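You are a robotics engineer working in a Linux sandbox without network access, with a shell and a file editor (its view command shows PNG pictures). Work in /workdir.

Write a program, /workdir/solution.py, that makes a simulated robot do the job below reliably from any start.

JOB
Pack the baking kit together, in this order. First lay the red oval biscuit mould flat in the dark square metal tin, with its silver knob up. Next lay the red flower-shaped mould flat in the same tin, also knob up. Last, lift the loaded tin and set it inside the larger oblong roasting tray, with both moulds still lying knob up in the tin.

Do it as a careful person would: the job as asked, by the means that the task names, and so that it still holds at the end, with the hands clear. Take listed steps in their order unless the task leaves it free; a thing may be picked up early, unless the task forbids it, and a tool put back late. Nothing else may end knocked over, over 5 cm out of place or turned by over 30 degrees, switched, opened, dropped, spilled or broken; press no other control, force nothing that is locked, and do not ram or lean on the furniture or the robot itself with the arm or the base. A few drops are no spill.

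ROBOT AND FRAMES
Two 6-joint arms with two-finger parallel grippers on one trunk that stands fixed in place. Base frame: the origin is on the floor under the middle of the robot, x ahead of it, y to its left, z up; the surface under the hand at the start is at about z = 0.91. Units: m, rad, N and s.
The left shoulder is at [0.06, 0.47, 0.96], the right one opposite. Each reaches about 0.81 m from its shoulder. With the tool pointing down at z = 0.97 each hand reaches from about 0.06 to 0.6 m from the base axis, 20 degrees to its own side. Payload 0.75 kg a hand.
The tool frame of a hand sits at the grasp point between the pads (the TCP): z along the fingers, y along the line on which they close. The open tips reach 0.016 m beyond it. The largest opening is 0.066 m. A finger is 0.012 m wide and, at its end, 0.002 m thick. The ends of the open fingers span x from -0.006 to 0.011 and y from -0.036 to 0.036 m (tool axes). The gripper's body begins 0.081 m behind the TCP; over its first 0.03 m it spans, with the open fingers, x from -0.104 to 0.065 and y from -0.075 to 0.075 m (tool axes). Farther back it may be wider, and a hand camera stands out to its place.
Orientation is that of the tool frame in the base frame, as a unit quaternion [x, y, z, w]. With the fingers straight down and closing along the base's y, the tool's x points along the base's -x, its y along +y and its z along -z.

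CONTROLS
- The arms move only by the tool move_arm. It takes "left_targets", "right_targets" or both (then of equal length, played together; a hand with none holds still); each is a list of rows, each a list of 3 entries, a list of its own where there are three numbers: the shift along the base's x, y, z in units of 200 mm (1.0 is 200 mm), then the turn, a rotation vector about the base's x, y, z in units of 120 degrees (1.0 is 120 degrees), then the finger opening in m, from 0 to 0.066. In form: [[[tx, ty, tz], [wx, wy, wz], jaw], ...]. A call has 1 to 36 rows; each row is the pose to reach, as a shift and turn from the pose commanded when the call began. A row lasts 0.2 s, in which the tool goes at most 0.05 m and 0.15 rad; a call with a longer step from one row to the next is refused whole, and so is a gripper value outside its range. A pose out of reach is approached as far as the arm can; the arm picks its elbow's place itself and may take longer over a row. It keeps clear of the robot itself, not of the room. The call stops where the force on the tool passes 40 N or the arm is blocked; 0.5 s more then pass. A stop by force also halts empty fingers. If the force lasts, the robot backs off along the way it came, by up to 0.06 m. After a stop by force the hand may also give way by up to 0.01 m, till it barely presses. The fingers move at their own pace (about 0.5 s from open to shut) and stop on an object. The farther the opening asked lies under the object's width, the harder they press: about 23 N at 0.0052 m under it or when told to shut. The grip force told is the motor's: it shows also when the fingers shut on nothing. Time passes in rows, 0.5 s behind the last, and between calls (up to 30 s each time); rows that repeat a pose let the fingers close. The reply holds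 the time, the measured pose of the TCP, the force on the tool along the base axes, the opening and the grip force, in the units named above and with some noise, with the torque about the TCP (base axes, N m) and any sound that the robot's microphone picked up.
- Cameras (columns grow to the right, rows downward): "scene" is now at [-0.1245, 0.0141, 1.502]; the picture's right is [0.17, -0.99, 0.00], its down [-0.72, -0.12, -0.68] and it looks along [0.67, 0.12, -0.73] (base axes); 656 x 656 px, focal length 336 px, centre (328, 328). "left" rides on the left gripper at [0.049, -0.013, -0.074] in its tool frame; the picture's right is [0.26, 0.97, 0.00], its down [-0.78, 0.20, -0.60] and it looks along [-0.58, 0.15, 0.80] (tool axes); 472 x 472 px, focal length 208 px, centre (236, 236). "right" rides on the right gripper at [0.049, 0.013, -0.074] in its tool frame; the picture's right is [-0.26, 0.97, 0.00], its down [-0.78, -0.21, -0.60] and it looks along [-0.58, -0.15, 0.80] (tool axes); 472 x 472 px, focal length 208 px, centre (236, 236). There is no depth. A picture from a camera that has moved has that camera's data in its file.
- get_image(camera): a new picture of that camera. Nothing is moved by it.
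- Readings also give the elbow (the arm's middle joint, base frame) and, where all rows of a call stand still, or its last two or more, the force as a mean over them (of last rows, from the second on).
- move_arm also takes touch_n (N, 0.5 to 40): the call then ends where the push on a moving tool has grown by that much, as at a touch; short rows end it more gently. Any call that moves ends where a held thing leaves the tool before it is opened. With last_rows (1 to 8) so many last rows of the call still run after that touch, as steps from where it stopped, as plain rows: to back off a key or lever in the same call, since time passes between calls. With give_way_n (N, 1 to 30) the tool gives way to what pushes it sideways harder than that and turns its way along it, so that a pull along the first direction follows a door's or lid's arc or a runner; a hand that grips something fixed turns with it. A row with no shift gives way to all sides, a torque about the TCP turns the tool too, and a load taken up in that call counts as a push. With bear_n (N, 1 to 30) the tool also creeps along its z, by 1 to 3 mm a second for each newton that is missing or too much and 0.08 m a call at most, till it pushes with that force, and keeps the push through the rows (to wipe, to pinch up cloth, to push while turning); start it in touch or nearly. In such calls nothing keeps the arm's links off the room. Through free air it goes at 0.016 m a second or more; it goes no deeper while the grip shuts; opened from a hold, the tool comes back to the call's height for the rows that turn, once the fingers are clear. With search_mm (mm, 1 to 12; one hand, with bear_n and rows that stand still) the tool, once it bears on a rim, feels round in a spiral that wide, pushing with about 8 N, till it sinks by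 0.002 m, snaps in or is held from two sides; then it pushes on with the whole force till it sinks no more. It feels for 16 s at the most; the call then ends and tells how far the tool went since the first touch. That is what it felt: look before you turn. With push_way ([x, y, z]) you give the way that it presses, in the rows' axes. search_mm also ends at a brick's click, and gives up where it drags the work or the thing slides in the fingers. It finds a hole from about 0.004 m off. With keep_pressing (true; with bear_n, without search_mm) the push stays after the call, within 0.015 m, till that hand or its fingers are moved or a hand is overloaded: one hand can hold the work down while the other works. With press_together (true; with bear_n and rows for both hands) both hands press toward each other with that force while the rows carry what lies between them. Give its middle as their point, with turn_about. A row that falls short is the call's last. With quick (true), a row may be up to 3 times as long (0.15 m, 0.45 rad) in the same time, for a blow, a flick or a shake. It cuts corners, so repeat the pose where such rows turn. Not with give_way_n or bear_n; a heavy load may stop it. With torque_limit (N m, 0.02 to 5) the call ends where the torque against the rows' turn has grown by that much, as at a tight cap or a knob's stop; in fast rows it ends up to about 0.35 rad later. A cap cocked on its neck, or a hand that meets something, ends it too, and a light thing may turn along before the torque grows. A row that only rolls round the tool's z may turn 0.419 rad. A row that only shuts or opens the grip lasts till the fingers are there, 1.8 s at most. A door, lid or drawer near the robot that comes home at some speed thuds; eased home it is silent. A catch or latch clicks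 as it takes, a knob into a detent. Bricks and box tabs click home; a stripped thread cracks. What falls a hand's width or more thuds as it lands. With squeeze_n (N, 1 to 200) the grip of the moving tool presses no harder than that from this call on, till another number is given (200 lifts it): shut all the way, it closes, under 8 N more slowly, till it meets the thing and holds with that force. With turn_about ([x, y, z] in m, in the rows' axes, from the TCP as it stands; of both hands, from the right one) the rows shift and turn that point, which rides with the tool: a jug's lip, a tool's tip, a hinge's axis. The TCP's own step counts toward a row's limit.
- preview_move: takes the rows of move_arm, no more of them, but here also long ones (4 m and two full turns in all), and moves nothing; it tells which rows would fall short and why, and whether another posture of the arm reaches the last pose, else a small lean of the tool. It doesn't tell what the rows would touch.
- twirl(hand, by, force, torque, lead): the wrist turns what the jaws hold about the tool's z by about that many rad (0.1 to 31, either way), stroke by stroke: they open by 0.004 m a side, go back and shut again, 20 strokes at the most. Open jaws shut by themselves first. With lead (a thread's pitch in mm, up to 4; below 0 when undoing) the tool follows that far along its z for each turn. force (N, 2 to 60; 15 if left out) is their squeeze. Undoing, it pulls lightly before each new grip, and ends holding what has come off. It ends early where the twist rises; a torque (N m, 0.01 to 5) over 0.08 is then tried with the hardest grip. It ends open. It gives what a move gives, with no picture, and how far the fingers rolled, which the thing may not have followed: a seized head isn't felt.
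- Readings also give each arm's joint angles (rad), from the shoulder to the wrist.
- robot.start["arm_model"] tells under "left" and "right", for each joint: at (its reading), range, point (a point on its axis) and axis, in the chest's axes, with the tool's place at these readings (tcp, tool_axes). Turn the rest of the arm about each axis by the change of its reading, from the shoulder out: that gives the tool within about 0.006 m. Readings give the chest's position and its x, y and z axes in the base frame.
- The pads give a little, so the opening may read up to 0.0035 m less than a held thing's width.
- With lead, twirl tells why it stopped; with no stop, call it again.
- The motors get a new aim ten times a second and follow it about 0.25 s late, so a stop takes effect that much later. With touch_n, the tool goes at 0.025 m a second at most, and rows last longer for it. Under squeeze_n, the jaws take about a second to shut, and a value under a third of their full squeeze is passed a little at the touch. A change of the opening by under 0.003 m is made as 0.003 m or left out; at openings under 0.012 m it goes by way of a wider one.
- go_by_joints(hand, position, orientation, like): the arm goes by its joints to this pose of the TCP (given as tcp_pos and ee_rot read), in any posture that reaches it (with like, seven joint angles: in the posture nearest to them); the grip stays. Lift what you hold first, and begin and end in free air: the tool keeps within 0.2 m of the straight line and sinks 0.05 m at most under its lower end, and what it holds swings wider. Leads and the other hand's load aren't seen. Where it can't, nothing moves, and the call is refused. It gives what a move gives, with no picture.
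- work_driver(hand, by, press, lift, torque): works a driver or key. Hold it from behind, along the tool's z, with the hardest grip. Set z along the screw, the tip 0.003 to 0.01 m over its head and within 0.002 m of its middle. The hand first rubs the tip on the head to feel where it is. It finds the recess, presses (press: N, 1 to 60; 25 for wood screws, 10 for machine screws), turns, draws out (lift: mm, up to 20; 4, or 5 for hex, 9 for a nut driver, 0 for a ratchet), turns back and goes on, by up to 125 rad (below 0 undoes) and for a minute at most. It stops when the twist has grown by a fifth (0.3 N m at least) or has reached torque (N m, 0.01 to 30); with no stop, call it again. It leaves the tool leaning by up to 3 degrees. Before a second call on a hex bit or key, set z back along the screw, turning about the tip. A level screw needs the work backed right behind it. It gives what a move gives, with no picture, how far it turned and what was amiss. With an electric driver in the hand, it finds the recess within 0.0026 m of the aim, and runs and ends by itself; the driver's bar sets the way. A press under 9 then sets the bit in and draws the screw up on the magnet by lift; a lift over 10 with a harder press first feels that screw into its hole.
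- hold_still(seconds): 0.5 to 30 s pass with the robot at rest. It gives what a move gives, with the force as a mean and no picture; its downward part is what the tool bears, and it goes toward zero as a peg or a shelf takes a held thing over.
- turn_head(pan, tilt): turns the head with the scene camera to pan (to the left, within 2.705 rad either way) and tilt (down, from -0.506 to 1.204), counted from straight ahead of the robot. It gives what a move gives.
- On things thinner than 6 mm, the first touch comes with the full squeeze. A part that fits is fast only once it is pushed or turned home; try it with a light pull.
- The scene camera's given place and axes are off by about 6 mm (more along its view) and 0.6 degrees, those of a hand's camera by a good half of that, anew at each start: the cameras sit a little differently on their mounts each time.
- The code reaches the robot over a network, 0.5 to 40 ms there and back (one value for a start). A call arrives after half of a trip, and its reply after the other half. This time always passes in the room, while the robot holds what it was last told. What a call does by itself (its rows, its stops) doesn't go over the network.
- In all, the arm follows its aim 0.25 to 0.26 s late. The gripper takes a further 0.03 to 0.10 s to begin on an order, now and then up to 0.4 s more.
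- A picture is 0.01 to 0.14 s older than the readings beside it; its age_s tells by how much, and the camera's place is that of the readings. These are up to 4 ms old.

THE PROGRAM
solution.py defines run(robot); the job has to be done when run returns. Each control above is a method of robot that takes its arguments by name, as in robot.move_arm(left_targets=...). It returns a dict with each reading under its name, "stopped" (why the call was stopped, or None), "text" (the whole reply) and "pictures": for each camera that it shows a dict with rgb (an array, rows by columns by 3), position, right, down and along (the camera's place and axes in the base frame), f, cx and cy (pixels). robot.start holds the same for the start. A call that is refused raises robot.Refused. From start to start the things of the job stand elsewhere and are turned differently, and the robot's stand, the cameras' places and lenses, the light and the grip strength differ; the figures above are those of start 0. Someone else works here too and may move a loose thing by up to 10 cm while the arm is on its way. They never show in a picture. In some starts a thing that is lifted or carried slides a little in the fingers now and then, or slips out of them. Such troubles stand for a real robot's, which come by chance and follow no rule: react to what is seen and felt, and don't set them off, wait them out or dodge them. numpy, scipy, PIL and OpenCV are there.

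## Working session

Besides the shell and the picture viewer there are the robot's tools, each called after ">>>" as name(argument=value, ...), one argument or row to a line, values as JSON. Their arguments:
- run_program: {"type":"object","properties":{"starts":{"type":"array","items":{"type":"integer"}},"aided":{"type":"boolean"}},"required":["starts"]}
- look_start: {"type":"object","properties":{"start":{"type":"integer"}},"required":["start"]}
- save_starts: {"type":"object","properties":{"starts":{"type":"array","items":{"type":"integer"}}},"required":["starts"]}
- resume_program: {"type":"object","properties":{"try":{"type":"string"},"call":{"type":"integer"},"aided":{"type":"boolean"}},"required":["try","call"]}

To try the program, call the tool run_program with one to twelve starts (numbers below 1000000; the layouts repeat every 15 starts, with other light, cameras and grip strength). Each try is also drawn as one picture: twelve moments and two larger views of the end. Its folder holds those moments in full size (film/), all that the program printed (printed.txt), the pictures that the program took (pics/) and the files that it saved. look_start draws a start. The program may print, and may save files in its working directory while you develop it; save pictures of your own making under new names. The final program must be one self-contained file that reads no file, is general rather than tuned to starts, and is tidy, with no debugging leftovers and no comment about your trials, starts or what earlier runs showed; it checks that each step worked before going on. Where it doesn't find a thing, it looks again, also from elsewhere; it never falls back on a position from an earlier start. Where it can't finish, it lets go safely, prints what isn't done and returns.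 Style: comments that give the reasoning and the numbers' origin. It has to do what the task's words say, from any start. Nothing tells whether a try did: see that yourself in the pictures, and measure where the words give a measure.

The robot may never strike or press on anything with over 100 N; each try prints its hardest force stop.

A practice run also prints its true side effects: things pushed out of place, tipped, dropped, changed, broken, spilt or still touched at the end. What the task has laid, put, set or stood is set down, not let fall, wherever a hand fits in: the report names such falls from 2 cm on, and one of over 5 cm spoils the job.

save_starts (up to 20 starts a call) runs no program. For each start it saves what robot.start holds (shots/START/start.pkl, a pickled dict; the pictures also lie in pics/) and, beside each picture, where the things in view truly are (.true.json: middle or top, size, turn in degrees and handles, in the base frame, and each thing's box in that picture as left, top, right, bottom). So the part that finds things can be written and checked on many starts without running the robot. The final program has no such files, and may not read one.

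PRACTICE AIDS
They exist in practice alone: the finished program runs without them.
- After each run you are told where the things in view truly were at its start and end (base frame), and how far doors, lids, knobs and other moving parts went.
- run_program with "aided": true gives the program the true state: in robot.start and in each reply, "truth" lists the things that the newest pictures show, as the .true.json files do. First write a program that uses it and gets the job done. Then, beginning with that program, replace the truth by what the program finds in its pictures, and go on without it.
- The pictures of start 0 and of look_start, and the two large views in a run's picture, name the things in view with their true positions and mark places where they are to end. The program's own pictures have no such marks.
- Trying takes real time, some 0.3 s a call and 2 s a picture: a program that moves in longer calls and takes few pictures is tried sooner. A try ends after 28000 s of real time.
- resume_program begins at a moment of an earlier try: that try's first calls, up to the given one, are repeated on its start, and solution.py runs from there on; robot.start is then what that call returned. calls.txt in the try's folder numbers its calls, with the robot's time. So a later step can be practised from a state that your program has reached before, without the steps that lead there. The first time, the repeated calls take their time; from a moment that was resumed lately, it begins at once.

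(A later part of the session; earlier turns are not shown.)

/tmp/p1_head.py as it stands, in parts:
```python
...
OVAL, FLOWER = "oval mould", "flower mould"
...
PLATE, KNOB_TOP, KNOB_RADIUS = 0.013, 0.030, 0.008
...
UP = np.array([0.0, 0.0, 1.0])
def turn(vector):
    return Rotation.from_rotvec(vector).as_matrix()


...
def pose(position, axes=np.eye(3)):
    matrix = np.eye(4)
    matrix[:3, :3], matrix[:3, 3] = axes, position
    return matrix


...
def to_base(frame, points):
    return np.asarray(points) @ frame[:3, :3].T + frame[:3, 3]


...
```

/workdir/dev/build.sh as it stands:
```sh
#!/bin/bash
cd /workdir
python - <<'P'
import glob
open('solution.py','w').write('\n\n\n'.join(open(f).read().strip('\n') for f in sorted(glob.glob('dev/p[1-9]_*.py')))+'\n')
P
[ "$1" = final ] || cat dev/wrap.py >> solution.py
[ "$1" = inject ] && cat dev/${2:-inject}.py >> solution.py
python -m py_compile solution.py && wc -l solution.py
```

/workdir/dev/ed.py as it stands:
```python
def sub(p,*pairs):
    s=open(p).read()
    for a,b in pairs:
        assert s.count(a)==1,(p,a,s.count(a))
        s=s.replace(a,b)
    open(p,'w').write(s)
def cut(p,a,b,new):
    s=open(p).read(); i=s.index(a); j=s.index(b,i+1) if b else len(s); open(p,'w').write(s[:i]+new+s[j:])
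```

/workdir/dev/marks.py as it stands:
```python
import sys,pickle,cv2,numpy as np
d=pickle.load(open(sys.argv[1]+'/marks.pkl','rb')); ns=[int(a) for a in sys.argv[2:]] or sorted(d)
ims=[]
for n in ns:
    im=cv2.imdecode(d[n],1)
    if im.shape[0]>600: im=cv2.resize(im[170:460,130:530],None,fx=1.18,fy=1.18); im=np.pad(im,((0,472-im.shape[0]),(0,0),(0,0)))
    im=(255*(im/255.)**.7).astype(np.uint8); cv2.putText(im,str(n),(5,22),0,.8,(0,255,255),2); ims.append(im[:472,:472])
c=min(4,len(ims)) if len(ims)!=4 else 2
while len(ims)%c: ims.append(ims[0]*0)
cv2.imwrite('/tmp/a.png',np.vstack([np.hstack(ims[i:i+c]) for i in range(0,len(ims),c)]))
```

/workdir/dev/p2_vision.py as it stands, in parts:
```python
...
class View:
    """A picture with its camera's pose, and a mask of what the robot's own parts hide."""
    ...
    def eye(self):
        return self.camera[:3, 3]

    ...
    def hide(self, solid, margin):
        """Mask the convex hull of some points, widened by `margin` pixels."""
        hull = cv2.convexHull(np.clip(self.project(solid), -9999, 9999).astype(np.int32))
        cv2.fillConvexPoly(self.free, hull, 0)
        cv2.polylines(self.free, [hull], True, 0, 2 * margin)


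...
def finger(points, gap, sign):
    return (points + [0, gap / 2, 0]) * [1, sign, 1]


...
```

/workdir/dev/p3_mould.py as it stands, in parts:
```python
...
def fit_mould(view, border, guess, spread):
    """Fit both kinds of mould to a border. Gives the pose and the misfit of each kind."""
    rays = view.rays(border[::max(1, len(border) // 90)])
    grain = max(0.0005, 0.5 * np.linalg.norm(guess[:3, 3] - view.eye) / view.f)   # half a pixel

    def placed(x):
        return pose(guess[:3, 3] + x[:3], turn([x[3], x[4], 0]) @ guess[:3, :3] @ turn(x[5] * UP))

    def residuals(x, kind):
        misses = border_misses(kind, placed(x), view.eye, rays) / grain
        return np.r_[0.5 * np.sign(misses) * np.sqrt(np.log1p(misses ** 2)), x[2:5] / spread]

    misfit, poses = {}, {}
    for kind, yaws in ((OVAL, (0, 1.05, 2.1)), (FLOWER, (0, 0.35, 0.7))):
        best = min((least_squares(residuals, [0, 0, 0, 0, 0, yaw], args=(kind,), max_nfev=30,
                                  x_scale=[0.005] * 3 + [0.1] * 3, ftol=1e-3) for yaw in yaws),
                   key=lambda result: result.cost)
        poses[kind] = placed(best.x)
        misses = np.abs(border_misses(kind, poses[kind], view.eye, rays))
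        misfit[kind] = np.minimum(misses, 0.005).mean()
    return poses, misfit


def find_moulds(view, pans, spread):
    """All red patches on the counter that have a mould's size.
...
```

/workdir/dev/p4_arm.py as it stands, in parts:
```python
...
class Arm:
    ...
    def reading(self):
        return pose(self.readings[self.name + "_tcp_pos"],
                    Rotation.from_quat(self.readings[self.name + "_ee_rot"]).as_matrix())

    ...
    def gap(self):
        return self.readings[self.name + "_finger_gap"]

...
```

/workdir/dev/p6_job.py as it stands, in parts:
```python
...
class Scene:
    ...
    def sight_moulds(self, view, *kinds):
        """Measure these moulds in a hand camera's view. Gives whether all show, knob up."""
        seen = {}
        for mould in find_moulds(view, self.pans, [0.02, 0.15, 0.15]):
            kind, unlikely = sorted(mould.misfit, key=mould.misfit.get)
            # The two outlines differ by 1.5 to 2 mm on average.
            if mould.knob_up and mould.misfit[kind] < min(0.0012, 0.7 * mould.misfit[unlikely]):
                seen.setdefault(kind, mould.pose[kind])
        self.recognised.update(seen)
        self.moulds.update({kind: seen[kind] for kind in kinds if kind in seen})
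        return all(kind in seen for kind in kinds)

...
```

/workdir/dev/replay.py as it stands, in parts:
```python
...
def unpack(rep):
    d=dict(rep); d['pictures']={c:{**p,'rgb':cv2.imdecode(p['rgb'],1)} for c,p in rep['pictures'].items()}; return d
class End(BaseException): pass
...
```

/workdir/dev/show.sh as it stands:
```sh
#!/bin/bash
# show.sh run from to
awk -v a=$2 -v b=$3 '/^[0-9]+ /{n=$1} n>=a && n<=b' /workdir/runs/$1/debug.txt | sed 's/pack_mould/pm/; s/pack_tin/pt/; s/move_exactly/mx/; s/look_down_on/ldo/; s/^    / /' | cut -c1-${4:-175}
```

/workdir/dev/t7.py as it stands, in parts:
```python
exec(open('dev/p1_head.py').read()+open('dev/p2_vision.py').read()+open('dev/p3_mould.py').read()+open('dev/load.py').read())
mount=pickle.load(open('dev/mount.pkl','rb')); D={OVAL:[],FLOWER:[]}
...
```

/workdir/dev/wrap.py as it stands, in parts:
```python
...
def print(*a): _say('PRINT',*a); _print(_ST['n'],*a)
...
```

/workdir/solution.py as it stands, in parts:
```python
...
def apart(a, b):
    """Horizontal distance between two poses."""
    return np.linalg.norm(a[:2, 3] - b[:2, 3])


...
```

View /tmp/a.png

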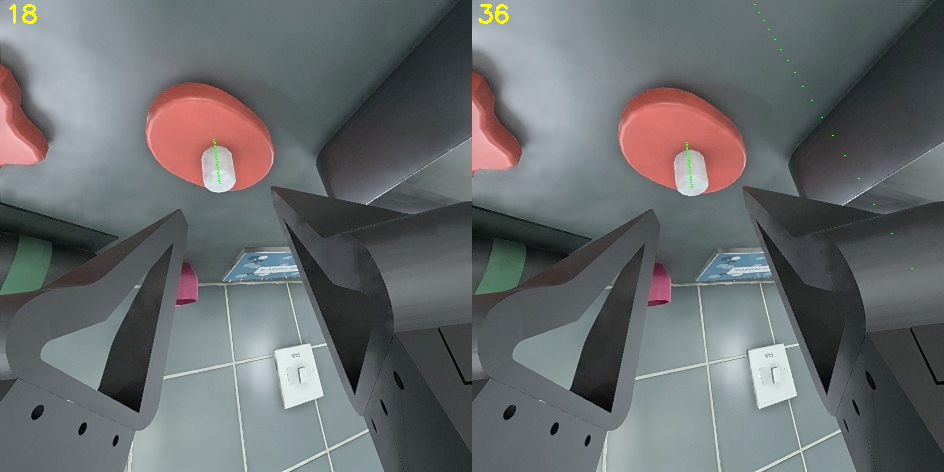

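```bash
cd /workdir/dev; cat replay.py | head -40; python - <<'E'
from ed import sub
sub('p3_mould.py',
('''    misfit, poses = {}, {}
    for kind, yaws in ((OVAL, (0, 1.05, 2.1)), (FLOWER, (0, 0.35, 0.7))):
        best = min((least_squares(residuals, [0, 0, 0, 0, 0, yaw], args=(kind,), max_nfev=30,
                                  x_scale=[0.005] * 3 + [0.1] * 3, ftol=1e-3) for yaw in yaws),
                   key=lambda result: result.cost)
        poses[kind] = placed(best.x)
''','''    misfit, poses = {}, {}
    for kind, yaws in ((OVAL, (0, 1.05, 2.1)), (FLOWER, (0, 0.35, 0.7))):
        results = [least_squares(residuals, [0, 0, 0, 0, 0, yaw], args=(kind,), max_nfev=30,
                                 x_scale=[0.005] * 3 + [0.1] * 3, ftol=1e-3) for yaw in yaws]
        poses[kind] = placed(min(results, key=lambda result: result.cost).x)
'''),
('''        return pose(guess[:3, 3] + x[:3], turn([x[3], x[4], 0]) @ guess[:3, :3] @ turn(x[5] * UP))
''','''        # An outline through the camera itself would meet every ray, so it rises half way at most.
        shift = [x[0], x[1], min(x[2], (view.eye[2] - guess[2, 3] - KNOB_TOP) / 2)]
        return pose(guess[:3, 3] + shift, turn([x[3], x[4], 0]) @ guess[:3, :3] @ turn(x[5] * UP))
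'''))
E
./build.sh; cat > /tmp/chk.py <<'E'
import sys,pickle,importlib.util,glob,re,numpy as np,cv2
def load(parts,name):
    src='\n'.join(open(p).read() for p in sorted(glob.glob(parts))); m=type(sys)(name); exec(src,m.__dict__); return m
old=load('/workdir/dev/v017/p[1-6]_*.py','old'); new=load('/workdir/dev/p[1-6]_*.py','new')
cases=[]
for f in sorted(glob.glob('/workdir/runs/01[4678]_*/debug.txt'))+['/workdir/runs/011_start5/debug.txt']:
    ns=[(int(l.split()[0]),l.split()[2]) for l in open(f) if re.match(r'\d+ PIC (right|left) .*(pick_mould|lay_mould|inspect_load)/look$',l.strip())]
    cases.append((f.split('/')[-2],ns))
tot=0;bad=[0,0]
for run,ns in cases[int(sys.argv[1])::2]:
    try: L=pickle.load(open(f'/workdir/runs/{run}/log.pkl','rb'))
    except Exception: continue
    for n,cam in ns:
        rep=L[n][2]; p=dict(rep['pictures'][cam]); p['rgb']=cv2.imdecode(p['rgb'],1)
        k=n
        while cam+'_tcp_pos' not in L[k][2]: k-=1
        r=L[k][2]; out=[]
        for M in (old,new):
            v=M.View(p); tool=M.pose(r[cam+'_tcp_pos'],M.Rotation.from_quat(r[cam+'_ee_rot']).as_matrix())
            for s in (1,-1): v.hide(M.to_base(tool,M.finger(M.FINGER,r[cam+'_finger_gap'],s)),3)
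            o=[]
            for m in M.find_moulds(v,[],[.02,.15,.15]):
                a,b=sorted(m.misfit,key=m.misfit.get)
                if m.knob_up and m.misfit[a]<min(.0012,.7*m.misfit[b]): o.append((a[:4],round(m.misfit[a]*1e3,2),round(m.misfit[b]*1e3,2),np.round(m.pose[a][:3,3]*1e3).astype(int).tolist()))
            out.append(o)
        tot+=1
        if out[0]!=out[1] and ([x[0] for x in out[0]]!=[x[0] for x in out[1]] or any(np.abs(np.subtract(x[3],y[3])).max()>1 for x,y in zip(*out))): print(run,n,'\n  old',out[0],'\n  new',out[1],flush=True)
        elif len({x[0] for x in out[1]})<len(out[1]): print(run,n,'dup',out[1],flush=True)
print(tot)
E
export OMP_NUM_THREADS=1; (timeout 560 python /tmp/chk.py 0 > /tmp/c0.txt 2>&1 & timeout 560 python /tmp/chk.py 1 > /tmp/c1.txt 2>&1; wait); cat /tmp/c0.txt /tmp/c1.txt
```

```text
import sys,pickle,cv2,numpy as np,os
src=open('/workdir/solution.py').read(); G={'__name__':'sol'}; exec(compile(src,'/workdir/solution.py','exec'),G)
def unpack(rep):
    d=dict(rep); d['pictures']={c:{**p,'rgb':cv2.imdecode(p['rgb'],1)} for c,p in rep['pictures'].items()}; return d
class End(BaseException): pass
class Fake:
    replay=True
    class Refused(Exception): pass
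    def __init__(s,path,stop=9999): s.log=pickle.load(open(path+'/log.pkl','rb')); s.start=unpack(s.log[0][2]); s.i=0; s.stop=stop
    def __getattr__(s,name):
        def f(**kw):
            s.i+=1
            if s.i>=len(s.log) or s.i>s.stop or s.log[s.i][0]!=name or s.log[s.i][1].get('camera')!=kw.get('camera'): raise End(f'diverged at {s.i}')
            return unpack(s.log[s.i][2])
        return f
if __name__=='__main__':
    r=Fake(os.path.abspath(sys.argv[1]),int(sys.argv[2]) if len(sys.argv)>2 else 9999); os.makedirs('/tmp/r',exist_ok=True); os.chdir('/tmp/r')
    try: G['run'](r)
    except End as e: print(e)
1570 solution.py
014_start15 14 
  old [('oval', np.float64(0.36), np.float64(1.63), [585, -1, 909]), ('oval', np.float64(0.01), np.float64(0.53), [505, -50, 959])] 
  new [('oval', np.float64(0.36), np.float64(1.63), [585, -1, 909])]
016_start105 10 
  old [('oval', np.float64(0.34), np.float64(1.7), [584, -8, 908]), ('oval', np.float64(0.76), np.float64(1.99), [766, -2, 922]), ('flow', np.float64(0.87), np.float64(2.67), [615, -34, 984])] 
  new [('oval', np.float64(0.34), np.float64(1.7), [584, -8, 908]), ('oval', np.float64(0.76), np.float64(1.99), [766, -2, 922])]
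016_start105 42 
  old [('flow', np.float64(0.02), np.float64(1.86), [478, -243, 973])] 
  new [('flow', np.float64(0.35), np.float64(1.3), [584, -133, 911])]
017_start200 24 
  old [('flow', np.float64(0.03), np.float64(0.05), [469, -158, 995]), ('oval', np.float64(0.35), np.float64(1.85), [547, -117, 909])] 
  new [('oval', np.float64(0.35), np.float64(1.85), [547, -117, 909])]
017_start208 12 dup [('oval', np.float64(0.37), np.float64(1.85), [575, 24, 897]), ('flow', np.float64(0.96), np.float64(2.07), [594, -260, 876]), ('oval', np.float64(0.95), np.float64(2.4), [780, -7, 899])]
017_start210 10 dup [('oval', np.float64(0.33), np.float64(1.69), [579, -2, 910]), ('oval', np.float64(0.57), np.float64(1.33), [764, 5, 925])]
121
014_start18 10 
  old [('flow', np.float64(0.04), np.float64(0.78), [448, -197, 1018]), ('oval', np.float64(0.45), np.float64(1.81), [553, -134, 918])] 
  new [('oval', np.float64(0.45), np.float64(1.81), [553, -134, 918])]
018_start200 18 
  old [('flow', np.float64(0.04), np.float64(0.44), [471, -159, 994]), ('oval', np.float64(0.35), np.float64(1.86), [546, -117, 909])] 
  new [('oval', np.float64(0.35), np.float64(1.86), [546, -117, 909])]
018_start200 36 
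  old [('oval', np.float64(0.02), np.float64(0.49), [467, -158, 989]), ('oval', np.float64(0.35), np.float64(1.85), [545, -117, 910])] 
  new [('oval', np.float64(0.35), np.float64(1.85), [545, -117, 910])]
018_start200 53 
  old [('flow', np.float64(0.03), np.float64(0.04), [469, -158, 985]), ('oval', np.float64(0.38), np.float64(1.86), [547, -116, 909])] 
  new [('oval', np.float64(0.38), np.float64(1.86), [547, -116, 909])]
011_start5 15 
  old [('oval', np.float64(0.04), np.float64(0.43), [471, -159, 994]), ('oval', np.float64(0.37), np.float64(1.85), [544, -116, 910])] 
  new [('oval', np.float64(0.37), np.float64(1.85), [544, -116, 910])]
153
```

```bash
cd /workdir; dev/show.sh 017_start210 10 10; dev/show.sh 017_start208 12 12;  dev/show.sh 016_start105 10 10; python dev/marks.py runs/017_start210 10; grep -n "half way at most" -A2 dev/p3_mould.py
```

```text
10 PIC right lay_mould/pick_mould/look
 mould o0.33 f1.69 up 1 at [577 -5 911] tilt 2.2 oval err [-3 2 1]
 mould o0.55 f1.30 up 0 at [792 9 912] tilt 26.7 oval err [212 16 2]
12 PIC left lay_mould/pick_mould/look
 mould o0.37 f1.88 up 1 at [570 25 908] tilt 2.7 oval err [-2 8 -2]
10 PIC right lay_mould/pick_mould/look
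 mould o0.34 f1.70 up 1 at [578 -9 912] tilt 1.5 oval err [-2 -2 2]
 mould o0.55 f0.45 up 1 at [580 -38 999] tilt 22.3 oval err [0 -31 89]
68:        # An outline through the camera itself would meet every ray, so it rises half way at most.
69-        shift = [x[0], x[1], min(x[2], (view.eye[2] - guess[2, 3] - KNOB_TOP) / 2)]
70-        return pose(guess[:3, 3] + shift, turn([x[3], x[4], 0]) @ guess[:3, :3] @ turn(x[5] * UP))
```

View /tmp/a.png

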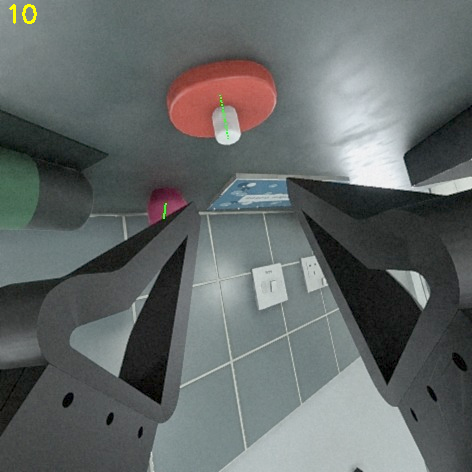

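```bash
cd /workdir/dev; python - <<'E'
from ed import sub
sub('p6_job.py',
('''        seen = {}
        for mould in find_moulds(view, self.pans, [0.02, 0.15, 0.15]):
            kind, unlikely = sorted(mould.misfit, key=mould.misfit.get)
            # The two outlines differ by 1.5 to 2 mm on average.
            if mould.knob_up and mould.misfit[kind] < min(0.0012, 0.7 * mould.misfit[unlikely]):
                seen.setdefault(kind, mould.pose[kind])
''','''        seen, found = {}, find_moulds(view, self.pans, [0.02, 0.15, 0.15])
        for mould in sorted(found, key=lambda each: min(each.misfit.values())):
            kind, unlikely = sorted(mould.misfit, key=mould.misfit.get)
            # The two outlines differ by 1.5 to 2 mm on average. Farther off than the camera is
            # high, a patch is so foreshortened that other red things would fit as well.
            certain = mould.misfit[kind] < min(0.0012, 0.7 * mould.misfit[unlikely])
            if certain and mould.knob_up and apart(view.camera, mould.pose[kind]) < 0.25:
                seen.setdefault(kind, mould.pose[kind])
'''),
('''Farther off than the camera is
            # high, a patch is so foreshortened that other red things would fit as well.''','''Far to the side, a patch is so
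            # foreshortened that other red things would fit as well.'''))
sub('p3_mould.py',('''        # An outline through the camera itself would meet every ray, so it rises half way at most.
''','''        # An outline through the camera itself would meet every ray, so keep it well below.
'''))
E
./build.sh final; cd ..; awk 'length>100{print FNR": "$0}' solution.py; grep -n -i "trial\|start\b\|debug\|print(\|open(" solution.py | head -40
```

```text
1509 solution.py
409:    def tray_footprint(self):
438:    footprint, needed = view.tray_footprint(), 0.5          # the tin could make up just 0.5
559:    start, ways = to_local(frame, eye), rays @ frame[:3, :3]
563:        return start[:2] + (np.linspace(low, high, 9)[:, None, None] - start[2]) * slant
657:        joints = robot.start["arm_model"][name]["point"]
721:    def way(self, start, goal, share):
723:        yaw = heading_of(goal) - heading_of(start)
724:        swing = self.swivel(goal) - self.swivel(start)
726:        rest = turn_between(start, turned(goal, -yaw * UP, goal[:3, 3]))
727:        return pose(start[:3, 3] + share * (goal[:3, 3] - start[:3, 3]),
728:                    turn(share * yaw * UP) @ turn(share * rest) @ start[:3, :3])
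731:        """Go to a tool pose with a soft start and end, at a mean speed in m/s (0.15 at most).
736:        start = self.tool
737:        middle = self.way(start, goal, 0.5)
738:        angle = 2 * np.linalg.norm(turn_between(start, middle))
740:        count = int(max(np.linalg.norm(goal[:3, 3] - start[:3, 3]) / (0.2 * speed),
748:            step = self.way(start, goal, t * t * (3 - 2 * t))
749:            rows.append([((step[:3, 3] - start[:3, 3]) / 0.2).tolist(),
750:                         (turn_between(start, step) / np.radians(120)).tolist(), self.jaw])
1059:    def turning(hold, start, end):
1060:        return 0.3 * abs(hold.arm.swivel(end @ hold.grip) - hold.arm.swivel(start @ hold.grip))
1095:        self.robot, self.readings = robot, dict(robot.start)
1497:                print("The kit is packed.")
1504:            print(f"Setback: {setback}.")
1509:    print("Not in place:", ", ".join(step for step in steps if step not in done) or "(unchecked)")
```

>>> run_program(
  starts=[300,301,302,303,304,305,306,307,308,309,310,311],
)

```text
start 300: the program ran to its end; ended at 163 s after 109 calls; force stops 0; side effects: none; picture: runs/019_start300/film.png
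truly, at the start (base frame, m): oval biscuit mould middle [0.58, -0.007, 0.925], turned 123.0 degrees; brownie tray top [0.372, -0.155, 0.914], turned -82.0 degrees; flower biscuit mould middle [0.561, -0.224, 0.925], turned 77.0 degrees; brownie tray middle [0.372, -0.155, 0.93], turned -82.0 degrees; roasting tray top [0.38, 0.277, 0.914], turned 39.0 degrees; roasting tray middle [0.38, 0.277, 0.935], turned 39.0 degrees
truly, at the end (base frame, m): oval biscuit mould middle [0.38, 0.343, 0.933], turned 157.0 degrees; brownie tray top [0.376, 0.268, 0.918], turned -51.0 degrees; flower biscuit mould middle [0.371, 0.239, 0.933], turned 127.0 degrees; brownie tray middle [0.376, 0.268, 0.934], turned -51.0 degrees; roasting tray top [0.38, 0.277, 0.914], turned 39.0 degrees; roasting tray middle [0.38, 0.277, 0.935], turned 39.0 degrees; window top drawer middle [0.452, -0.539, 0.768], slid to 0.0 (shut 0.0, open 0.42)
truly, parts that move: window top drawer slides from 0 (shut) to 420 (open) mm: 0 at the start, 0 to 0 on the way, 0 at the end; spray trigger turns from 0 (shut) to 22 (open) degrees: -0 at the start, -0 to -0 on the way, -0 at the end; extractor wall switch turns from -9 (shut) to 9 (open) degrees: -9 at the start, -9 to -9 on the way, -9 at the end; soap plunger slides from 0 (shut) to 14 (open) mm: -0 at the start, -0 to -0 on the way, -0 at the end; left cupboard right door turns from 0 (shut) to 100 (open) degrees: 0 at the start, 0 to 0 on the way, 0 at the end
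The kit is packed.

start 301: the program ran to its end; ended at 137 s after 92 calls; force stops 0; side effects: none; picture: runs/019_start301/film.png
truly, at the start (base frame, m): oval biscuit mould middle [0.569, -0.071, 0.925], turned 107.0 degrees; brownie tray top [0.324, -0.232, 0.914], turned 170.0 degrees; flower biscuit mould middle [0.553, -0.386, 0.925], turned 163.0 degrees; brownie tray middle [0.324, -0.232, 0.93], turned 170.0 degrees; roasting tray top [0.373, 0.105, 0.914], turned 96.0 degrees; roasting tray middle [0.373, 0.105, 0.935], turned 96.0 degrees; gate key middle [0.705, 0.386, 0.911], turned -125.0 degrees; shed key middle [0.731, 0.459, 0.911], turned -70.0 degrees; small white bowl middle [0.72, 0.298, 0.933], turned -90.0 degrees; bin liner roll middle [0.676, -0.179, 0.938], turned -122.0 degrees; dog brush middle [0.8, 0.44, 0.935], turned -96.0 degrees; back door socket left switch middle [0.831, 0.373, 1.109], turned to -9.0 degrees (shut -9.0, open 9.0); back door socket right switch middle [0.831, 0.355, 1.109], turned to -9.0 degrees (shut -9.0, open 9.0)
truly, at the end (base frame, m): oval biscuit mould middle [0.409, 0.157, 0.933], turned 110.0 degrees; brownie tray top [0.374, 0.124, 0.918], turned -175.0 degrees; flower biscuit mould middle [0.343, 0.082, 0.933], turned -150.0 degrees; brownie tray middle [0.374, 0.124, 0.934], turned -175.0 degrees; roasting tray top [0.373, 0.105, 0.914], turned 96.0 degrees; window top drawer middle [0.452, -0.589, 0.768], slid to 0.0 (shut 0.0, open 0.42)
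truly, parts that move: back door socket left switch turns from -9 (shut) to 9 (open) degrees: -9 at the start, -9 to -9 on the way, -9 at the end; back door socket right switch turns from -9 (shut) to 9 (open) degrees: -9 at the start, -9 to -9 on the way, -9 at the end; window top drawer slides from 0 (shut) to 420 (open) mm: 0 at the start, 0 to 0 on the way, 0 at the end; spray trigger turns from 0 (shut) to 22 (open) degrees: -0 at the start, -0 to -0 on the way, -0 at the end; extractor wall switch turns from -9 (shut) to 9 (open) degrees: -9 at the start, -9 to -9 on the way, -9 at the end; soap plunger slides from 0 (shut) to 14 (open) mm: -0 at the start, -0 to -0 on the way, -0 at the end
The kit is packed.

start 302: the program ran to its end; ended at 169 s after 117 calls; force stops 0; side effects: none; picture: runs/019_start302/film.png
truly, at the start (base frame, m): oval biscuit mould middle [0.598, -0.168, 0.925], turned 179.0 degrees; brownie tray top [0.388, -0.277, 0.914], turned -49.0 degrees; flower biscuit mould middle [0.653, -0.336, 0.925], turned 123.0 degrees; brownie tray middle [0.388, -0.277, 0.93], turned -49.0 degrees; roasting tray top [0.463, 0.165, 0.914], turned 148.0 degrees; roasting tray middle [0.463, 0.165, 0.935], turned 148.0 degrees
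truly, at the end (base frame, m): oval biscuit mould middle [0.536, 0.175, 0.933], turned -166.0 degrees; brownie tray top [0.48, 0.158, 0.918], turned -31.0 degrees; flower biscuit mould middle [0.453, 0.139, 0.933], turned 163.0 degrees; brownie tray middle [0.48, 0.158, 0.934], turned -31.0 degrees; roasting tray top [0.463, 0.165, 0.914], turned 148.0 degrees; window top drawer middle [0.502, -0.589, 0.768], slid to 0.0 (shut 0.0, open 0.42)
truly, parts that move: window top drawer slides from 0 (shut) to 420 (open) mm: 0 at the start, 0 to 0 on the way, 0 at the end; spray trigger turns from 0 (shut) to 22 (open) degrees: -0 at the start, -0 to -0 on the way, -0 at the end; soap plunger slides from 0 (shut) to 14 (open) mm: -0 at the start, -0 to -0 on the way, -0 at the end; window second drawer slides from 0 (shut) to 420 (open) mm: 0 at the start, 0 to 0 on the way, 0 at the end; extractor wall switch turns from -9 (shut) to 9 (open) degrees: -9 at the start, -9 to -9 on the way, -9 at the end; back door socket right switch turns from -9 (shut) to 9 (open) degrees: -9 at the start, -9 to -9 on the way, -9 at the end
The kit is packed.

start 303: the program ran to its end; ended at 138 s after 95 calls; force stops 0; side effects: none; picture: runs/019_start303/film.png
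truly, at the start (base frame, m): oval biscuit mould middle [0.552, -0.141, 0.925], turned -3.0 degrees; brownie tray top [0.373, -0.213, 0.914], turned 179.0 degrees; flower biscuit mould middle [0.535, -0.26, 0.925], turned -156.0 degrees; brownie tray middle [0.373, -0.213, 0.93], turned 179.0 degrees; roasting tray top [0.438, 0.081, 0.914], turned -171.0 degrees; roasting tray middle [0.438, 0.081, 0.935], turned -171.0 degrees; gate key middle [0.705, 0.386, 0.911], turned -125.0 degrees; shed key middle [0.731, 0.459, 0.911], turned -70.0 degrees; small white bowl middle [0.72, 0.298, 0.933], turned -90.0 degrees; bin liner roll middle [0.676, -0.179, 0.938], turned -122.0 degrees; dog brush middle [0.8, 0.44, 0.935], turned -96.0 degrees; back door socket left switch middle [0.831, 0.373, 1.109], turned to -9.0 degrees (shut -9.0, open 9.0); spray trigger middle [0.74, -0.28, 1.123], turned to -0.0 degrees (shut 0.0, open 22.0); back door socket right switch middle [0.831, 0.355, 1.109], turned to -9.0 degrees (shut -9.0, open 9.0)
truly, at the end (base frame, m): oval biscuit mould middle [0.486, 0.128, 0.933], turned 14.0 degrees; brownie tray top [0.455, 0.082, 0.918], turned -172.0 degrees; flower biscuit mould middle [0.43, 0.049, 0.933], turned -129.0 degrees; brownie tray middle [0.455, 0.082, 0.934], turned -172.0 degrees; roasting tray top [0.438, 0.081, 0.914], turned -171.0 degrees; window top drawer middle [0.452, -0.589, 0.768], slid to 0.0 (shut 0.0, open 0.42)
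truly, parts that move: back door socket left switch turns from -9 (shut) to 9 (open) degrees: -9 at the start, -9 to -9 on the way, -9 at the end; spray trigger turns from 0 (shut) to 22 (open) degrees: -0 at the start, -0 to -0 on the way, -0 at the end; back door socket right switch turns from -9 (shut) to 9 (open) degrees: -9 at the start, -9 to -9 on the way, -9 at the end; window top drawer slides from 0 (shut) to 420 (open) mm: 0 at the start, 0 to 0 on the way, 0 at the end; extractor wall switch turns from -9 (shut) to 9 (open) degrees: -9 at the start, -9 to -9 on the way, -9 at the end; soap plunger slides from 0 (shut) to 14 (open) mm: -0 at the start, -0 to -0 on the way, -0 at the end; left cupboard right door turns from 0 (shut) to 100 (open) degrees: 0 at the start, 0 to 0 on the way, 0 at the end
The kit is packed.

start 304: the program ran to its end; ended at 128 s after 93 calls; force stops 0; side effects: none; picture: runs/019_start304/film.png
truly, at the start (base frame, m): oval biscuit mould middle [0.537, -0.173, 0.925], turned -98.0 degrees; brownie tray top [0.382, -0.37, 0.914], turned 100.0 degrees; flower biscuit mould middle [0.556, -0.373, 0.925], turned -103.0 degrees; brownie tray middle [0.382, -0.37, 0.93], turned 100.0 degrees; roasting tray top [0.425, 0.07, 0.914], turned 178.0 degrees; gate key middle [0.705, 0.336, 0.911], turned -125.0 degrees; shed key middle [0.731, 0.409, 0.911], turned -70.0 degrees; spray trigger middle [0.74, -0.33, 1.123], turned to -0.0 degrees (shut 0.0, open 22.0); kitchen spray bottle middle [0.74, -0.363, 1.044], turned -90.0 degrees; bin liner roll middle [0.676, -0.229, 0.938], turned -122.0 degrees; window top drawer middle [0.452, -0.639, 0.768], slid to 0.0 (shut 0.0, open 0.42); small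 white bowl middle [0.72, 0.248, 0.933], turned -90.0 degrees; roasting tray middle [0.425, 0.07, 0.935], turned 178.0 degrees; dog brush middle [0.8, 0.39, 0.935], turned -96.0 degrees
truly, at the end (base frame, m): oval biscuit mould middle [0.401, 0.099, 0.933], turned -37.0 degrees; brownie tray top [0.432, 0.064, 0.918], turned 175.0 degrees; flower biscuit mould middle [0.475, 0.028, 0.933], turned -31.0 degrees; brownie tray middle [0.432, 0.064, 0.934], turned 175.0 degrees; roasting tray top [0.425, 0.07, 0.914], turned 178.0 degrees; window top drawer middle [0.452, -0.639, 0.768], slid to 0.0 (shut 0.0, open 0.42)
truly, parts that move: spray trigger turns from 0 (shut) to 22 (open) degrees: -0 at the start, -0 to -0 on the way, -0 at the end; window top drawer slides from 0 (shut) to 420 (open) mm: 0 at the start, 0 to 0 on the way, 0 at the end; extractor wall switch turns from -9 (shut) to 9 (open) degrees: -9 at the start, -9 to -9 on the way, -9 at the end; soap plunger slides from 0 (shut) to 14 (open) mm: -0 at the start, -0 to -0 on the way, -0 at the end; window second drawer slides from 0 (shut) to 420 (open) mm: 0 at the start, 0 to 0 on the way, 0 at the end; left cupboard right door turns from 0 (shut) to 100 (open) degrees: 0 at the start, 0 to 0 on the way, 0 at the end
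The kit is packed.

start 305: the program ran to its end; ended at 147 s after 101 calls; force stops 0; side effects: none; picture: runs/019_start305/film.png
truly, at the start (base frame, m): oval biscuit mould middle [0.543, -0.116, 0.925], turned -106.0 degrees; brownie tray top [0.364, -0.268, 0.914], turned 24.0 degrees; flower biscuit mould middle [0.555, -0.224, 0.925], turned 4.0 degrees; brownie tray middle [0.364, -0.268, 0.93], turned 24.0 degrees; roasting tray top [0.421, 0.105, 0.914], turned -90.0 degrees; roasting tray middle [0.421, 0.105, 0.935], turned -90.0 degrees; bin liner roll middle [0.676, -0.229, 0.938], turned -122.0 degrees
truly, at the end (base frame, m): oval biscuit mould middle [0.458, 0.145, 0.933], turned -128.0 degrees; brownie tray top [0.419, 0.108, 0.918], turned 0.0 degrees; flower biscuit mould middle [0.393, 0.08, 0.933], turned -18.0 degrees; brownie tray middle [0.419, 0.108, 0.934], turned 0.0 degrees; roasting tray top [0.421, 0.105, 0.914], turned -90.0 degrees; window top drawer middle [0.452, -0.639, 0.768], slid to 0.0 (shut 0.0, open 0.42)
truly, parts that move: window top drawer slides from 0 (shut) to 420 (open) mm: 0 at the start, 0 to 0 on the way, 0 at the end; spray trigger turns from 0 (shut) to 22 (open) degrees: -0 at the start, -0 to -0 on the way, -0 at the end; extractor wall switch turns from -9 (shut) to 9 (open) degrees: -9 at the start, -9 to -9 on the way, -9 at the end; window second drawer slides from 0 (shut) to 420 (open) mm: 0 at the start, 0 to 0 on the way, 0 at the end
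The kit is packed.

start 306: the program ran to its end; ended at 161 s after 114 calls; force stops 0; side effects: none; picture: runs/019_start306/film.png
truly, at the start (base frame, m): oval biscuit mould middle [0.478, -0.124, 0.925], turned -170.0 degrees; brownie tray top [0.311, -0.266, 0.914], turned -88.0 degrees; flower biscuit mould middle [0.514, -0.34, 0.925], turned -9.0 degrees; brownie tray middle [0.311, -0.266, 0.93], turned -88.0 degrees; roasting tray top [0.405, 0.207, 0.914], turned 12.0 degrees; roasting tray middle [0.405, 0.207, 0.935], turned 12.0 degrees; spray trigger middle [0.74, -0.28, 1.123], turned to -0.0 degrees (shut 0.0, open 22.0); kitchen spray bottle middle [0.74, -0.313, 1.044], turned -90.0 degrees; gate key middle [0.705, 0.386, 0.911], turned -125.0 degrees; shed key middle [0.731, 0.459, 0.911], turned -70.0 degrees; bin liner roll middle [0.676, -0.179, 0.938], turned -122.0 degrees; window top drawer middle [0.452, -0.589, 0.768], slid to 0.0 (shut 0.0, open 0.42); small white bowl middle [0.72, 0.298, 0.933], turned -90.0 degrees; soap plunger middle [0.744, -0.62, 1.06], slid to -0.0 (shut 0.0, open 0.014); dog brush middle [0.8, 0.44, 0.935], turned -96.0 degrees; back door socket left switch middle [0.831, 0.373, 1.109], turned to -9.0 degrees (shut -9.0, open 9.0)
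truly, at the end (base frame, m): oval biscuit mould middle [0.376, 0.249, 0.933], turned -71.0 degrees; brownie tray top [0.42, 0.213, 0.918], turned 12.0 degrees; flower biscuit mould middle [0.453, 0.197, 0.933], turned 112.0 degrees; brownie tray middle [0.42, 0.213, 0.934], turned 12.0 degrees; roasting tray top [0.405, 0.207, 0.914], turned 12.0 degrees; window top drawer middle [0.452, -0.589, 0.768], slid to 0.0 (shut 0.0, open 0.42)
truly, parts that move: spray trigger turns from 0 (shut) to 22 (open) degrees: -0 at the start, -0 to -0 on the way, -0 at the end; window top drawer slides from 0 (shut) to 420 (open) mm: 0 at the start, 0 to 0 on the way, 0 at the end; soap plunger slides from 0 (shut) to 14 (open) mm: -0 at the start, -0 to -0 on the way, -0 at the end; back door socket left switch turns from -9 (shut) to 9 (open) degrees: -9 at the start, -9 to -9 on the way, -9 at the end; back door socket right switch turns from -9 (shut) to 9 (open) degrees: -9 at the start, -9 to -9 on the way, -9 at the end; window second drawer slides from 0 (shut) to 420 (open) mm: 0 at the start, 0 to 0 on the way, 0 at the end; extractor wall switch turns from -9 (shut) to 9 (open) degrees: -9 at the start, -9 to -9 on the way, -9 at the end
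The kit is packed.

start 307: the program ran to its end; ended at 132 s after 92 calls; force stops 0; side effects: none; picture: runs/019_start307/film.png
truly, at the start (base frame, m): oval biscuit mould middle [0.541, -0.158, 0.925], turned -63.0 degrees; brownie tray top [0.342, -0.264, 0.914], turned -176.0 degrees; flower biscuit mould middle [0.523, -0.327, 0.925], turned -26.0 degrees; brownie tray middle [0.342, -0.264, 0.93], turned -176.0 degrees; roasting tray top [0.441, 0.063, 0.914], turned 19.0 degrees; spray trigger middle [0.74, -0.33, 1.123], turned to -0.0 degrees (shut 0.0, open 22.0); bin liner roll middle [0.676, -0.229, 0.938], turned -122.0 degrees; kitchen spray bottle middle [0.74, -0.363, 1.044], turned -90.0 degrees
truly, at the end (base frame, m): oval biscuit mould middle [0.478, 0.11, 0.933], turned -46.0 degrees; brownie tray top [0.453, 0.07, 0.918], turned -162.0 degrees; flower biscuit mould middle [0.433, 0.022, 0.933], turned 3.0 degrees; brownie tray middle [0.453, 0.07, 0.934], turned -162.0 degrees; roasting tray top [0.441, 0.063, 0.914], turned 19.0 degrees; window top drawer middle [0.452, -0.639, 0.768], slid to 0.0 (shut 0.0, open 0.42)
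truly, parts that move: spray trigger turns from 0 (shut) to 22 (open) degrees: -0 at the start, -0 to -0 on the way, -0 at the end; window top drawer slides from 0 (shut) to 420 (open) mm: 0 at the start, 0 to 0 on the way, 0 at the end; extractor wall switch turns from -9 (shut) to 9 (open) degrees: -9 at the start, -9 to -9 on the way, -9 at the end; soap plunger slides from 0 (shut) to 14 (open) mm: -0 at the start, -0 to -0 on the way, -0 at the end; left cupboard right door turns from 0 (shut) to 100 (open) degrees: 0 at the start, 0 to 0 on the way, 0 at the end
The kit is packed.

start 308: the program ran to its end; ended at 139 s after 98 calls; force stops 0; side effects: none; picture: runs/019_start308/film.png
truly, at the start (base frame, m): oval biscuit mould middle [0.558, -0.259, 0.925], turned 69.0 degrees; brownie tray top [0.376, -0.302, 0.914], turned -70.0 degrees; flower biscuit mould middle [0.564, -0.405, 0.925], turned -34.0 degrees; brownie tray middle [0.376, -0.302, 0.93], turned -70.0 degrees; roasting tray top [0.35, 0.047, 0.914], turned -178.0 degrees; roasting tray middle [0.35, 0.047, 0.935], turned -178.0 degrees; spray trigger middle [0.74, -0.33, 1.123], turned to -0.0 degrees (shut 0.0, open 22.0); bin liner roll middle [0.676, -0.229, 0.938], turned -122.0 degrees
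truly, at the end (base frame, m): oval biscuit mould middle [0.324, 0.089, 0.933], turned 139.0 degrees; brownie tray top [0.362, 0.053, 0.918], turned 2.0 degrees; flower biscuit mould middle [0.398, 0.019, 0.933], turned 37.0 degrees; brownie tray middle [0.362, 0.053, 0.934], turned 2.0 degrees; roasting tray top [0.35, 0.047, 0.914], turned -178.0 degrees; window top drawer middle [0.452, -0.639, 0.768], slid to 0.0 (shut 0.0, open 0.42)
truly, parts that move: spray trigger turns from 0 (shut) to 22 (open) degrees: -0 at the start, -0 to -0 on the way, -0 at the end; window top drawer slides from 0 (shut) to 420 (open) mm: 0 at the start, 0 to 0 on the way, 0 at the end; soap plunger slides from 0 (shut) to 14 (open) mm: -0 at the start, -0 to -0 on the way, -0 at the end; window second drawer slides from 0 (shut) to 420 (open) mm: 0 at the start, 0 to 0 on the way, 0 at the end; left cupboard right door turns from 0 (shut) to 100 (open) degrees: 0 at the start, 0 to 0 on the way, 0 at the end
Setback: a pan has been moved.
The kit is packed.

start 309: the program ran to its end; ended at 182 s after 130 calls; force stops 0; side effects: none; picture: runs/019_start309/film.png
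truly, at the start (base frame, m): oval biscuit mould middle [0.553, -0.147, 0.925], turned 112.0 degrees; brownie tray top [0.38, -0.265, 0.914], turned 86.0 degrees; flower biscuit mould middle [0.547, -0.297, 0.925], turned 86.0 degrees; brownie tray middle [0.38, -0.265, 0.93], turned 86.0 degrees; roasting tray top [0.373, 0.178, 0.914], turned -92.0 degrees; roasting tray middle [0.373, 0.178, 0.935], turned -92.0 degrees; spray trigger middle [0.74, -0.28, 1.123], turned to -0.0 degrees (shut 0.0, open 22.0); bin liner roll middle [0.676, -0.179, 0.938], turned -122.0 degrees; kitchen spray bottle middle [0.74, -0.313, 1.044], turned -90.0 degrees; window top drawer middle [0.452, -0.589, 0.768], slid to 0.0 (shut 0.0, open 0.42)
truly, at the end (base frame, m): oval biscuit mould middle [0.338, 0.201, 0.933], turned -141.0 degrees; brownie tray top [0.377, 0.168, 0.918], turned 178.0 degrees; flower biscuit mould middle [0.406, 0.13, 0.933], turned -169.0 degrees; brownie tray middle [0.377, 0.168, 0.934], turned 178.0 degrees; roasting tray top [0.373, 0.178, 0.914], turned -92.0 degrees; window top drawer middle [0.452, -0.589, 0.768], slid to 0.0 (shut 0.0, open 0.42)
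truly, parts that move: spray trigger turns from 0 (shut) to 22 (open) degrees: -0 at the start, -0 to -0 on the way, -0 at the end; window top drawer slides from 0 (shut) to 420 (open) mm: 0 at the start, 0 to 0 on the way, 0 at the end; extractor wall switch turns from -9 (shut) to 9 (open) degrees: -9 at the start, -9 to -9 on the way, -9 at the end; soap plunger slides from 0 (shut) to 14 (open) mm: -0 at the start, -0 to -0 on the way, -0 at the end; left cupboard right door turns from 0 (shut) to 100 (open) degrees: 0 at the start, 0 to 0 on the way, 0 at the end
Setback: the oval mould has been moved.
The kit is packed.

start 310: the program ran to its end; ended at 142 s after 102 calls; force stops 0; side effects: none; picture: runs/019_start310/film.png
truly, at the start (base frame, m): oval biscuit mould middle [0.552, -0.148, 0.925], turned -8.0 degrees; brownie tray top [0.331, -0.254, 0.914], turned 166.0 degrees; flower biscuit mould middle [0.537, -0.317, 0.925], turned 23.0 degrees; brownie tray middle [0.331, -0.254, 0.93], turned 166.0 degrees; roasting tray top [0.367, 0.089, 0.914], turned -84.0 degrees; gate key middle [0.705, 0.386, 0.911], turned -125.0 degrees; shed key middle [0.731, 0.459, 0.911], turned -70.0 degrees; roasting tray middle [0.367, 0.089, 0.935], turned -84.0 degrees; bin liner roll middle [0.676, -0.179, 0.938], turned -122.0 degrees; small white bowl middle [0.72, 0.298, 0.933], turned -90.0 degrees; spray trigger middle [0.74, -0.28, 1.123], turned to -0.0 degrees (shut 0.0, open 22.0); kitchen spray bottle middle [0.74, -0.313, 1.044], turned -90.0 degrees; dog brush middle [0.8, 0.44, 0.935], turned -96.0 degrees; back door socket left switch middle [0.831, 0.373, 1.109], turned to -9.0 degrees (shut -9.0, open 9.0);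 back door socket right switch middle [0.831, 0.355, 1.109], turned to -9.0 degrees (shut -9.0, open 9.0)
truly, at the end (base frame, m): oval biscuit mould middle [0.408, 0.152, 0.933], turned 15.0 degrees; brownie tray top [0.368, 0.109, 0.918], turned -174.0 degrees; flower biscuit mould middle [0.343, 0.081, 0.933], turned 66.0 degrees; brownie tray middle [0.368, 0.109, 0.934], turned -174.0 degrees; roasting tray top [0.367, 0.089, 0.914], turned -84.0 degrees; window top drawer middle [0.452, -0.589, 0.768], slid to 0.0 (shut 0.0, open 0.42)
truly, parts that move: spray trigger turns from 0 (shut) to 22 (open) degrees: -0 at the start, -0 to -0 on the way, -0 at the end; back door socket left switch turns from -9 (shut) to 9 (open) degrees: -9 at the start, -9 to -9 on the way, -9 at the end; back door socket right switch turns from -9 (shut) to 9 (open) degrees: -9 at the start, -9 to -9 on the way, -9 at the end; window top drawer slides from 0 (shut) to 420 (open) mm: 0 at the start, 0 to 0 on the way, 0 at the end; extractor wall switch turns from -9 (shut) to 9 (open) degrees: -9 at the start, -9 to -9 on the way, -9 at the end; soap plunger slides from 0 (shut) to 14 (open) mm: -0 at the start, -0 to -0 on the way, -0 at the end; window second drawer slides from 0 (shut) to 420 (open) mm: 0 at the start, 0 to 0 on the way, 0 at the end
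The kit is packed.

start 311: the program ran to its end; ended at 163 s after 117 calls; force stops 0; side effects: none; picture: runs/019_start311/film.png
truly, at the start (base frame, m): oval biscuit mould middle [0.521, -0.095, 0.925], turned -159.0 degrees; brownie tray top [0.328, -0.188, 0.914], turned -158.0 degrees; flower biscuit mould middle [0.513, -0.407, 0.925], turned 28.0 degrees; brownie tray middle [0.328, -0.188, 0.93], turned -158.0 degrees; roasting tray top [0.394, 0.162, 0.914], turned 109.0 degrees; roasting tray middle [0.394, 0.162, 0.935], turned 109.0 degrees; spray trigger middle [0.74, -0.33, 1.123], turned to -0.0 degrees (shut 0.0, open 22.0); bin liner roll middle [0.676, -0.229, 0.938], turned -122.0 degrees; kitchen spray bottle middle [0.74, -0.363, 1.044], turned -90.0 degrees; gate key middle [0.705, 0.336, 0.911], turned -125.0 degrees; shed key middle [0.731, 0.409, 0.911], turned -70.0 degrees; small white bowl middle [0.72, 0.248, 0.933], turned -90.0 degrees; dog brush middle [0.8, 0.39, 0.935], turned -96.0 degrees; red ribbon bow middle [0.824, -0.285, 1.145], turned -90.0 degrees
truly, at the end (base frame, m): oval biscuit mould middle [0.436, 0.191, 0.933], turned -153.0 degrees; brownie tray top [0.409, 0.145, 0.918], turned -160.0 degrees; flower biscuit mould middle [0.394, 0.101, 0.933], turned 60.0 degrees; brownie tray middle [0.409, 0.145, 0.934], turned -160.0 degrees; roasting tray top [0.394, 0.162, 0.914], turned 109.0 degrees; window top drawer middle [0.452, -0.639, 0.768], slid to 0.0 (shut 0.0, open 0.42)
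truly, parts that move: spray trigger turns from 0 (shut) to 22 (open) degrees: -0 at the start, -0 to -0 on the way, -0 at the end; window top drawer slides from 0 (shut) to 420 (open) mm: 0 at the start, 0 to 0 on the way, 0 at the end; extractor wall switch turns from -9 (shut) to 9 (open) degrees: -9 at the start, -9 to -9 on the way, -9 at the end; left cupboard right door turns from 0 (shut) to 100 (open) degrees: 0 at the start, 0 to 0 on the way, 0 at the end; soap plunger slides from 0 (shut) to 14 (open) mm: -0 at the start, -0 to -0 on the way, -0 at the end; window second drawer slides from 0 (shut) to 420 (open) mm: 0 at the start, 0 to 0 on the way, 0 at the end; left cupboard left door turns from 0 (shut) to 100 (open) degrees: 0 at the start, 0 to 0 on the way, 0 at the end
The kit is packed.
```

```bash
cd /workdir; ls runs/019_start309/pics | tr '\n' ' '; cat > dev/last.py <<'E'
import sys,glob,cv2,numpy as np
ims=[]
for d in sorted(glob.glob(sys.argv[1])):
    f=[p for p in sorted(glob.glob(d+'/pics/*.png')) if 'scene' not in p][-1]
    im=cv2.imread(f); im=np.uint8(255*(im/255.)**.7); im=cv2.resize(im[:354],(400,300)); cv2.putText(im,d[-3:],(5,22),0,.7,(0,255,255),2); ims.append(im)
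while len(ims)%4: ims.append(ims[0]*0)
cv2.imwrite('/tmp/a.png',np.vstack([np.hstack(ims[i:i+4]) for i in range(0,len(ims),4)]))
E
python dev/last.py 'runs/019_*'; python - <<'E'
import glob,cv2,numpy as np
rows=[]
for r in ('308','309'):
    fs=[p for p in sorted(glob.glob(f'/workdir/runs/019_start{r}/pics/*scene.png'))][:5]
    print(fs)
    rows.append(np.hstack([cv2.resize(cv2.imread(f)[200:420,230:530],None,fx=1.3,fy=1.3) for f in fs[:4]]))
cv2.imwrite('/tmp/b.png',np.vstack(rows))
E
```

```text
000_left.json 000_left.png 000_right.json 000_right.png 000_scene.json 000_scene.png 005_scene.json 005_scene.png 007_right.json 007_right.png 010_right.json 010_right.png 012_right.json 012_right.png 014_scene.json 014_scene.png 016_right.json 016_right.png 024_scene.json 024_scene.png 026_right.json 026_right.png 029_right.json 029_right.png 031_scene.json 031_scene.png 033_right.json 033_right.png 041_scene.json 041_scene.png 049_right.json 049_right.png 053_scene.json 053_scene.png 056_right.json 056_right.png 058_right.json 058_right.png 060_scene.json 060_scene.png 062_right.json 062_right.png 070_scene.json 070_scene.png 079_right.json 079_right.png 083_scene.json 083_scene.png 086_right.json 086_right.png 088_right.json 088_right.png 090_scene.json 090_scene.png 097_scene.json 097_scene.png 099_scene.json 099_scene.png 101_left.json 101_left.png 103_left.json 103_left.png 106_left.json 106_left.png 108_left.json 108_left.png 126_scene.json 126_scene.png 130_scene.json 130_scene.png 133_scene.json 133_scene.png 143_scene.json 143_scene.png 145_left.json 145_left.png 147_left.json 147_left.png ['/workdir/runs/019_start308/pics/000_scene.png', '/workdir/runs/019_start308/pics/005_scene.png', '/workdir/runs/019_start308/pics/014_scene.png', '/workdir/runs/019_start308/pics/019_scene.png',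 '/workdir/runs/019_start308/pics/026_scene.png']
['/workdir/runs/019_start309/pics/000_scene.png', '/workdir/runs/019_start309/pics/005_scene.png', '/workdir/runs/019_start309/pics/014_scene.png', '/workdir/runs/019_start309/pics/024_scene.png', '/workdir/runs/019_start309/pics/031_scene.png']
```

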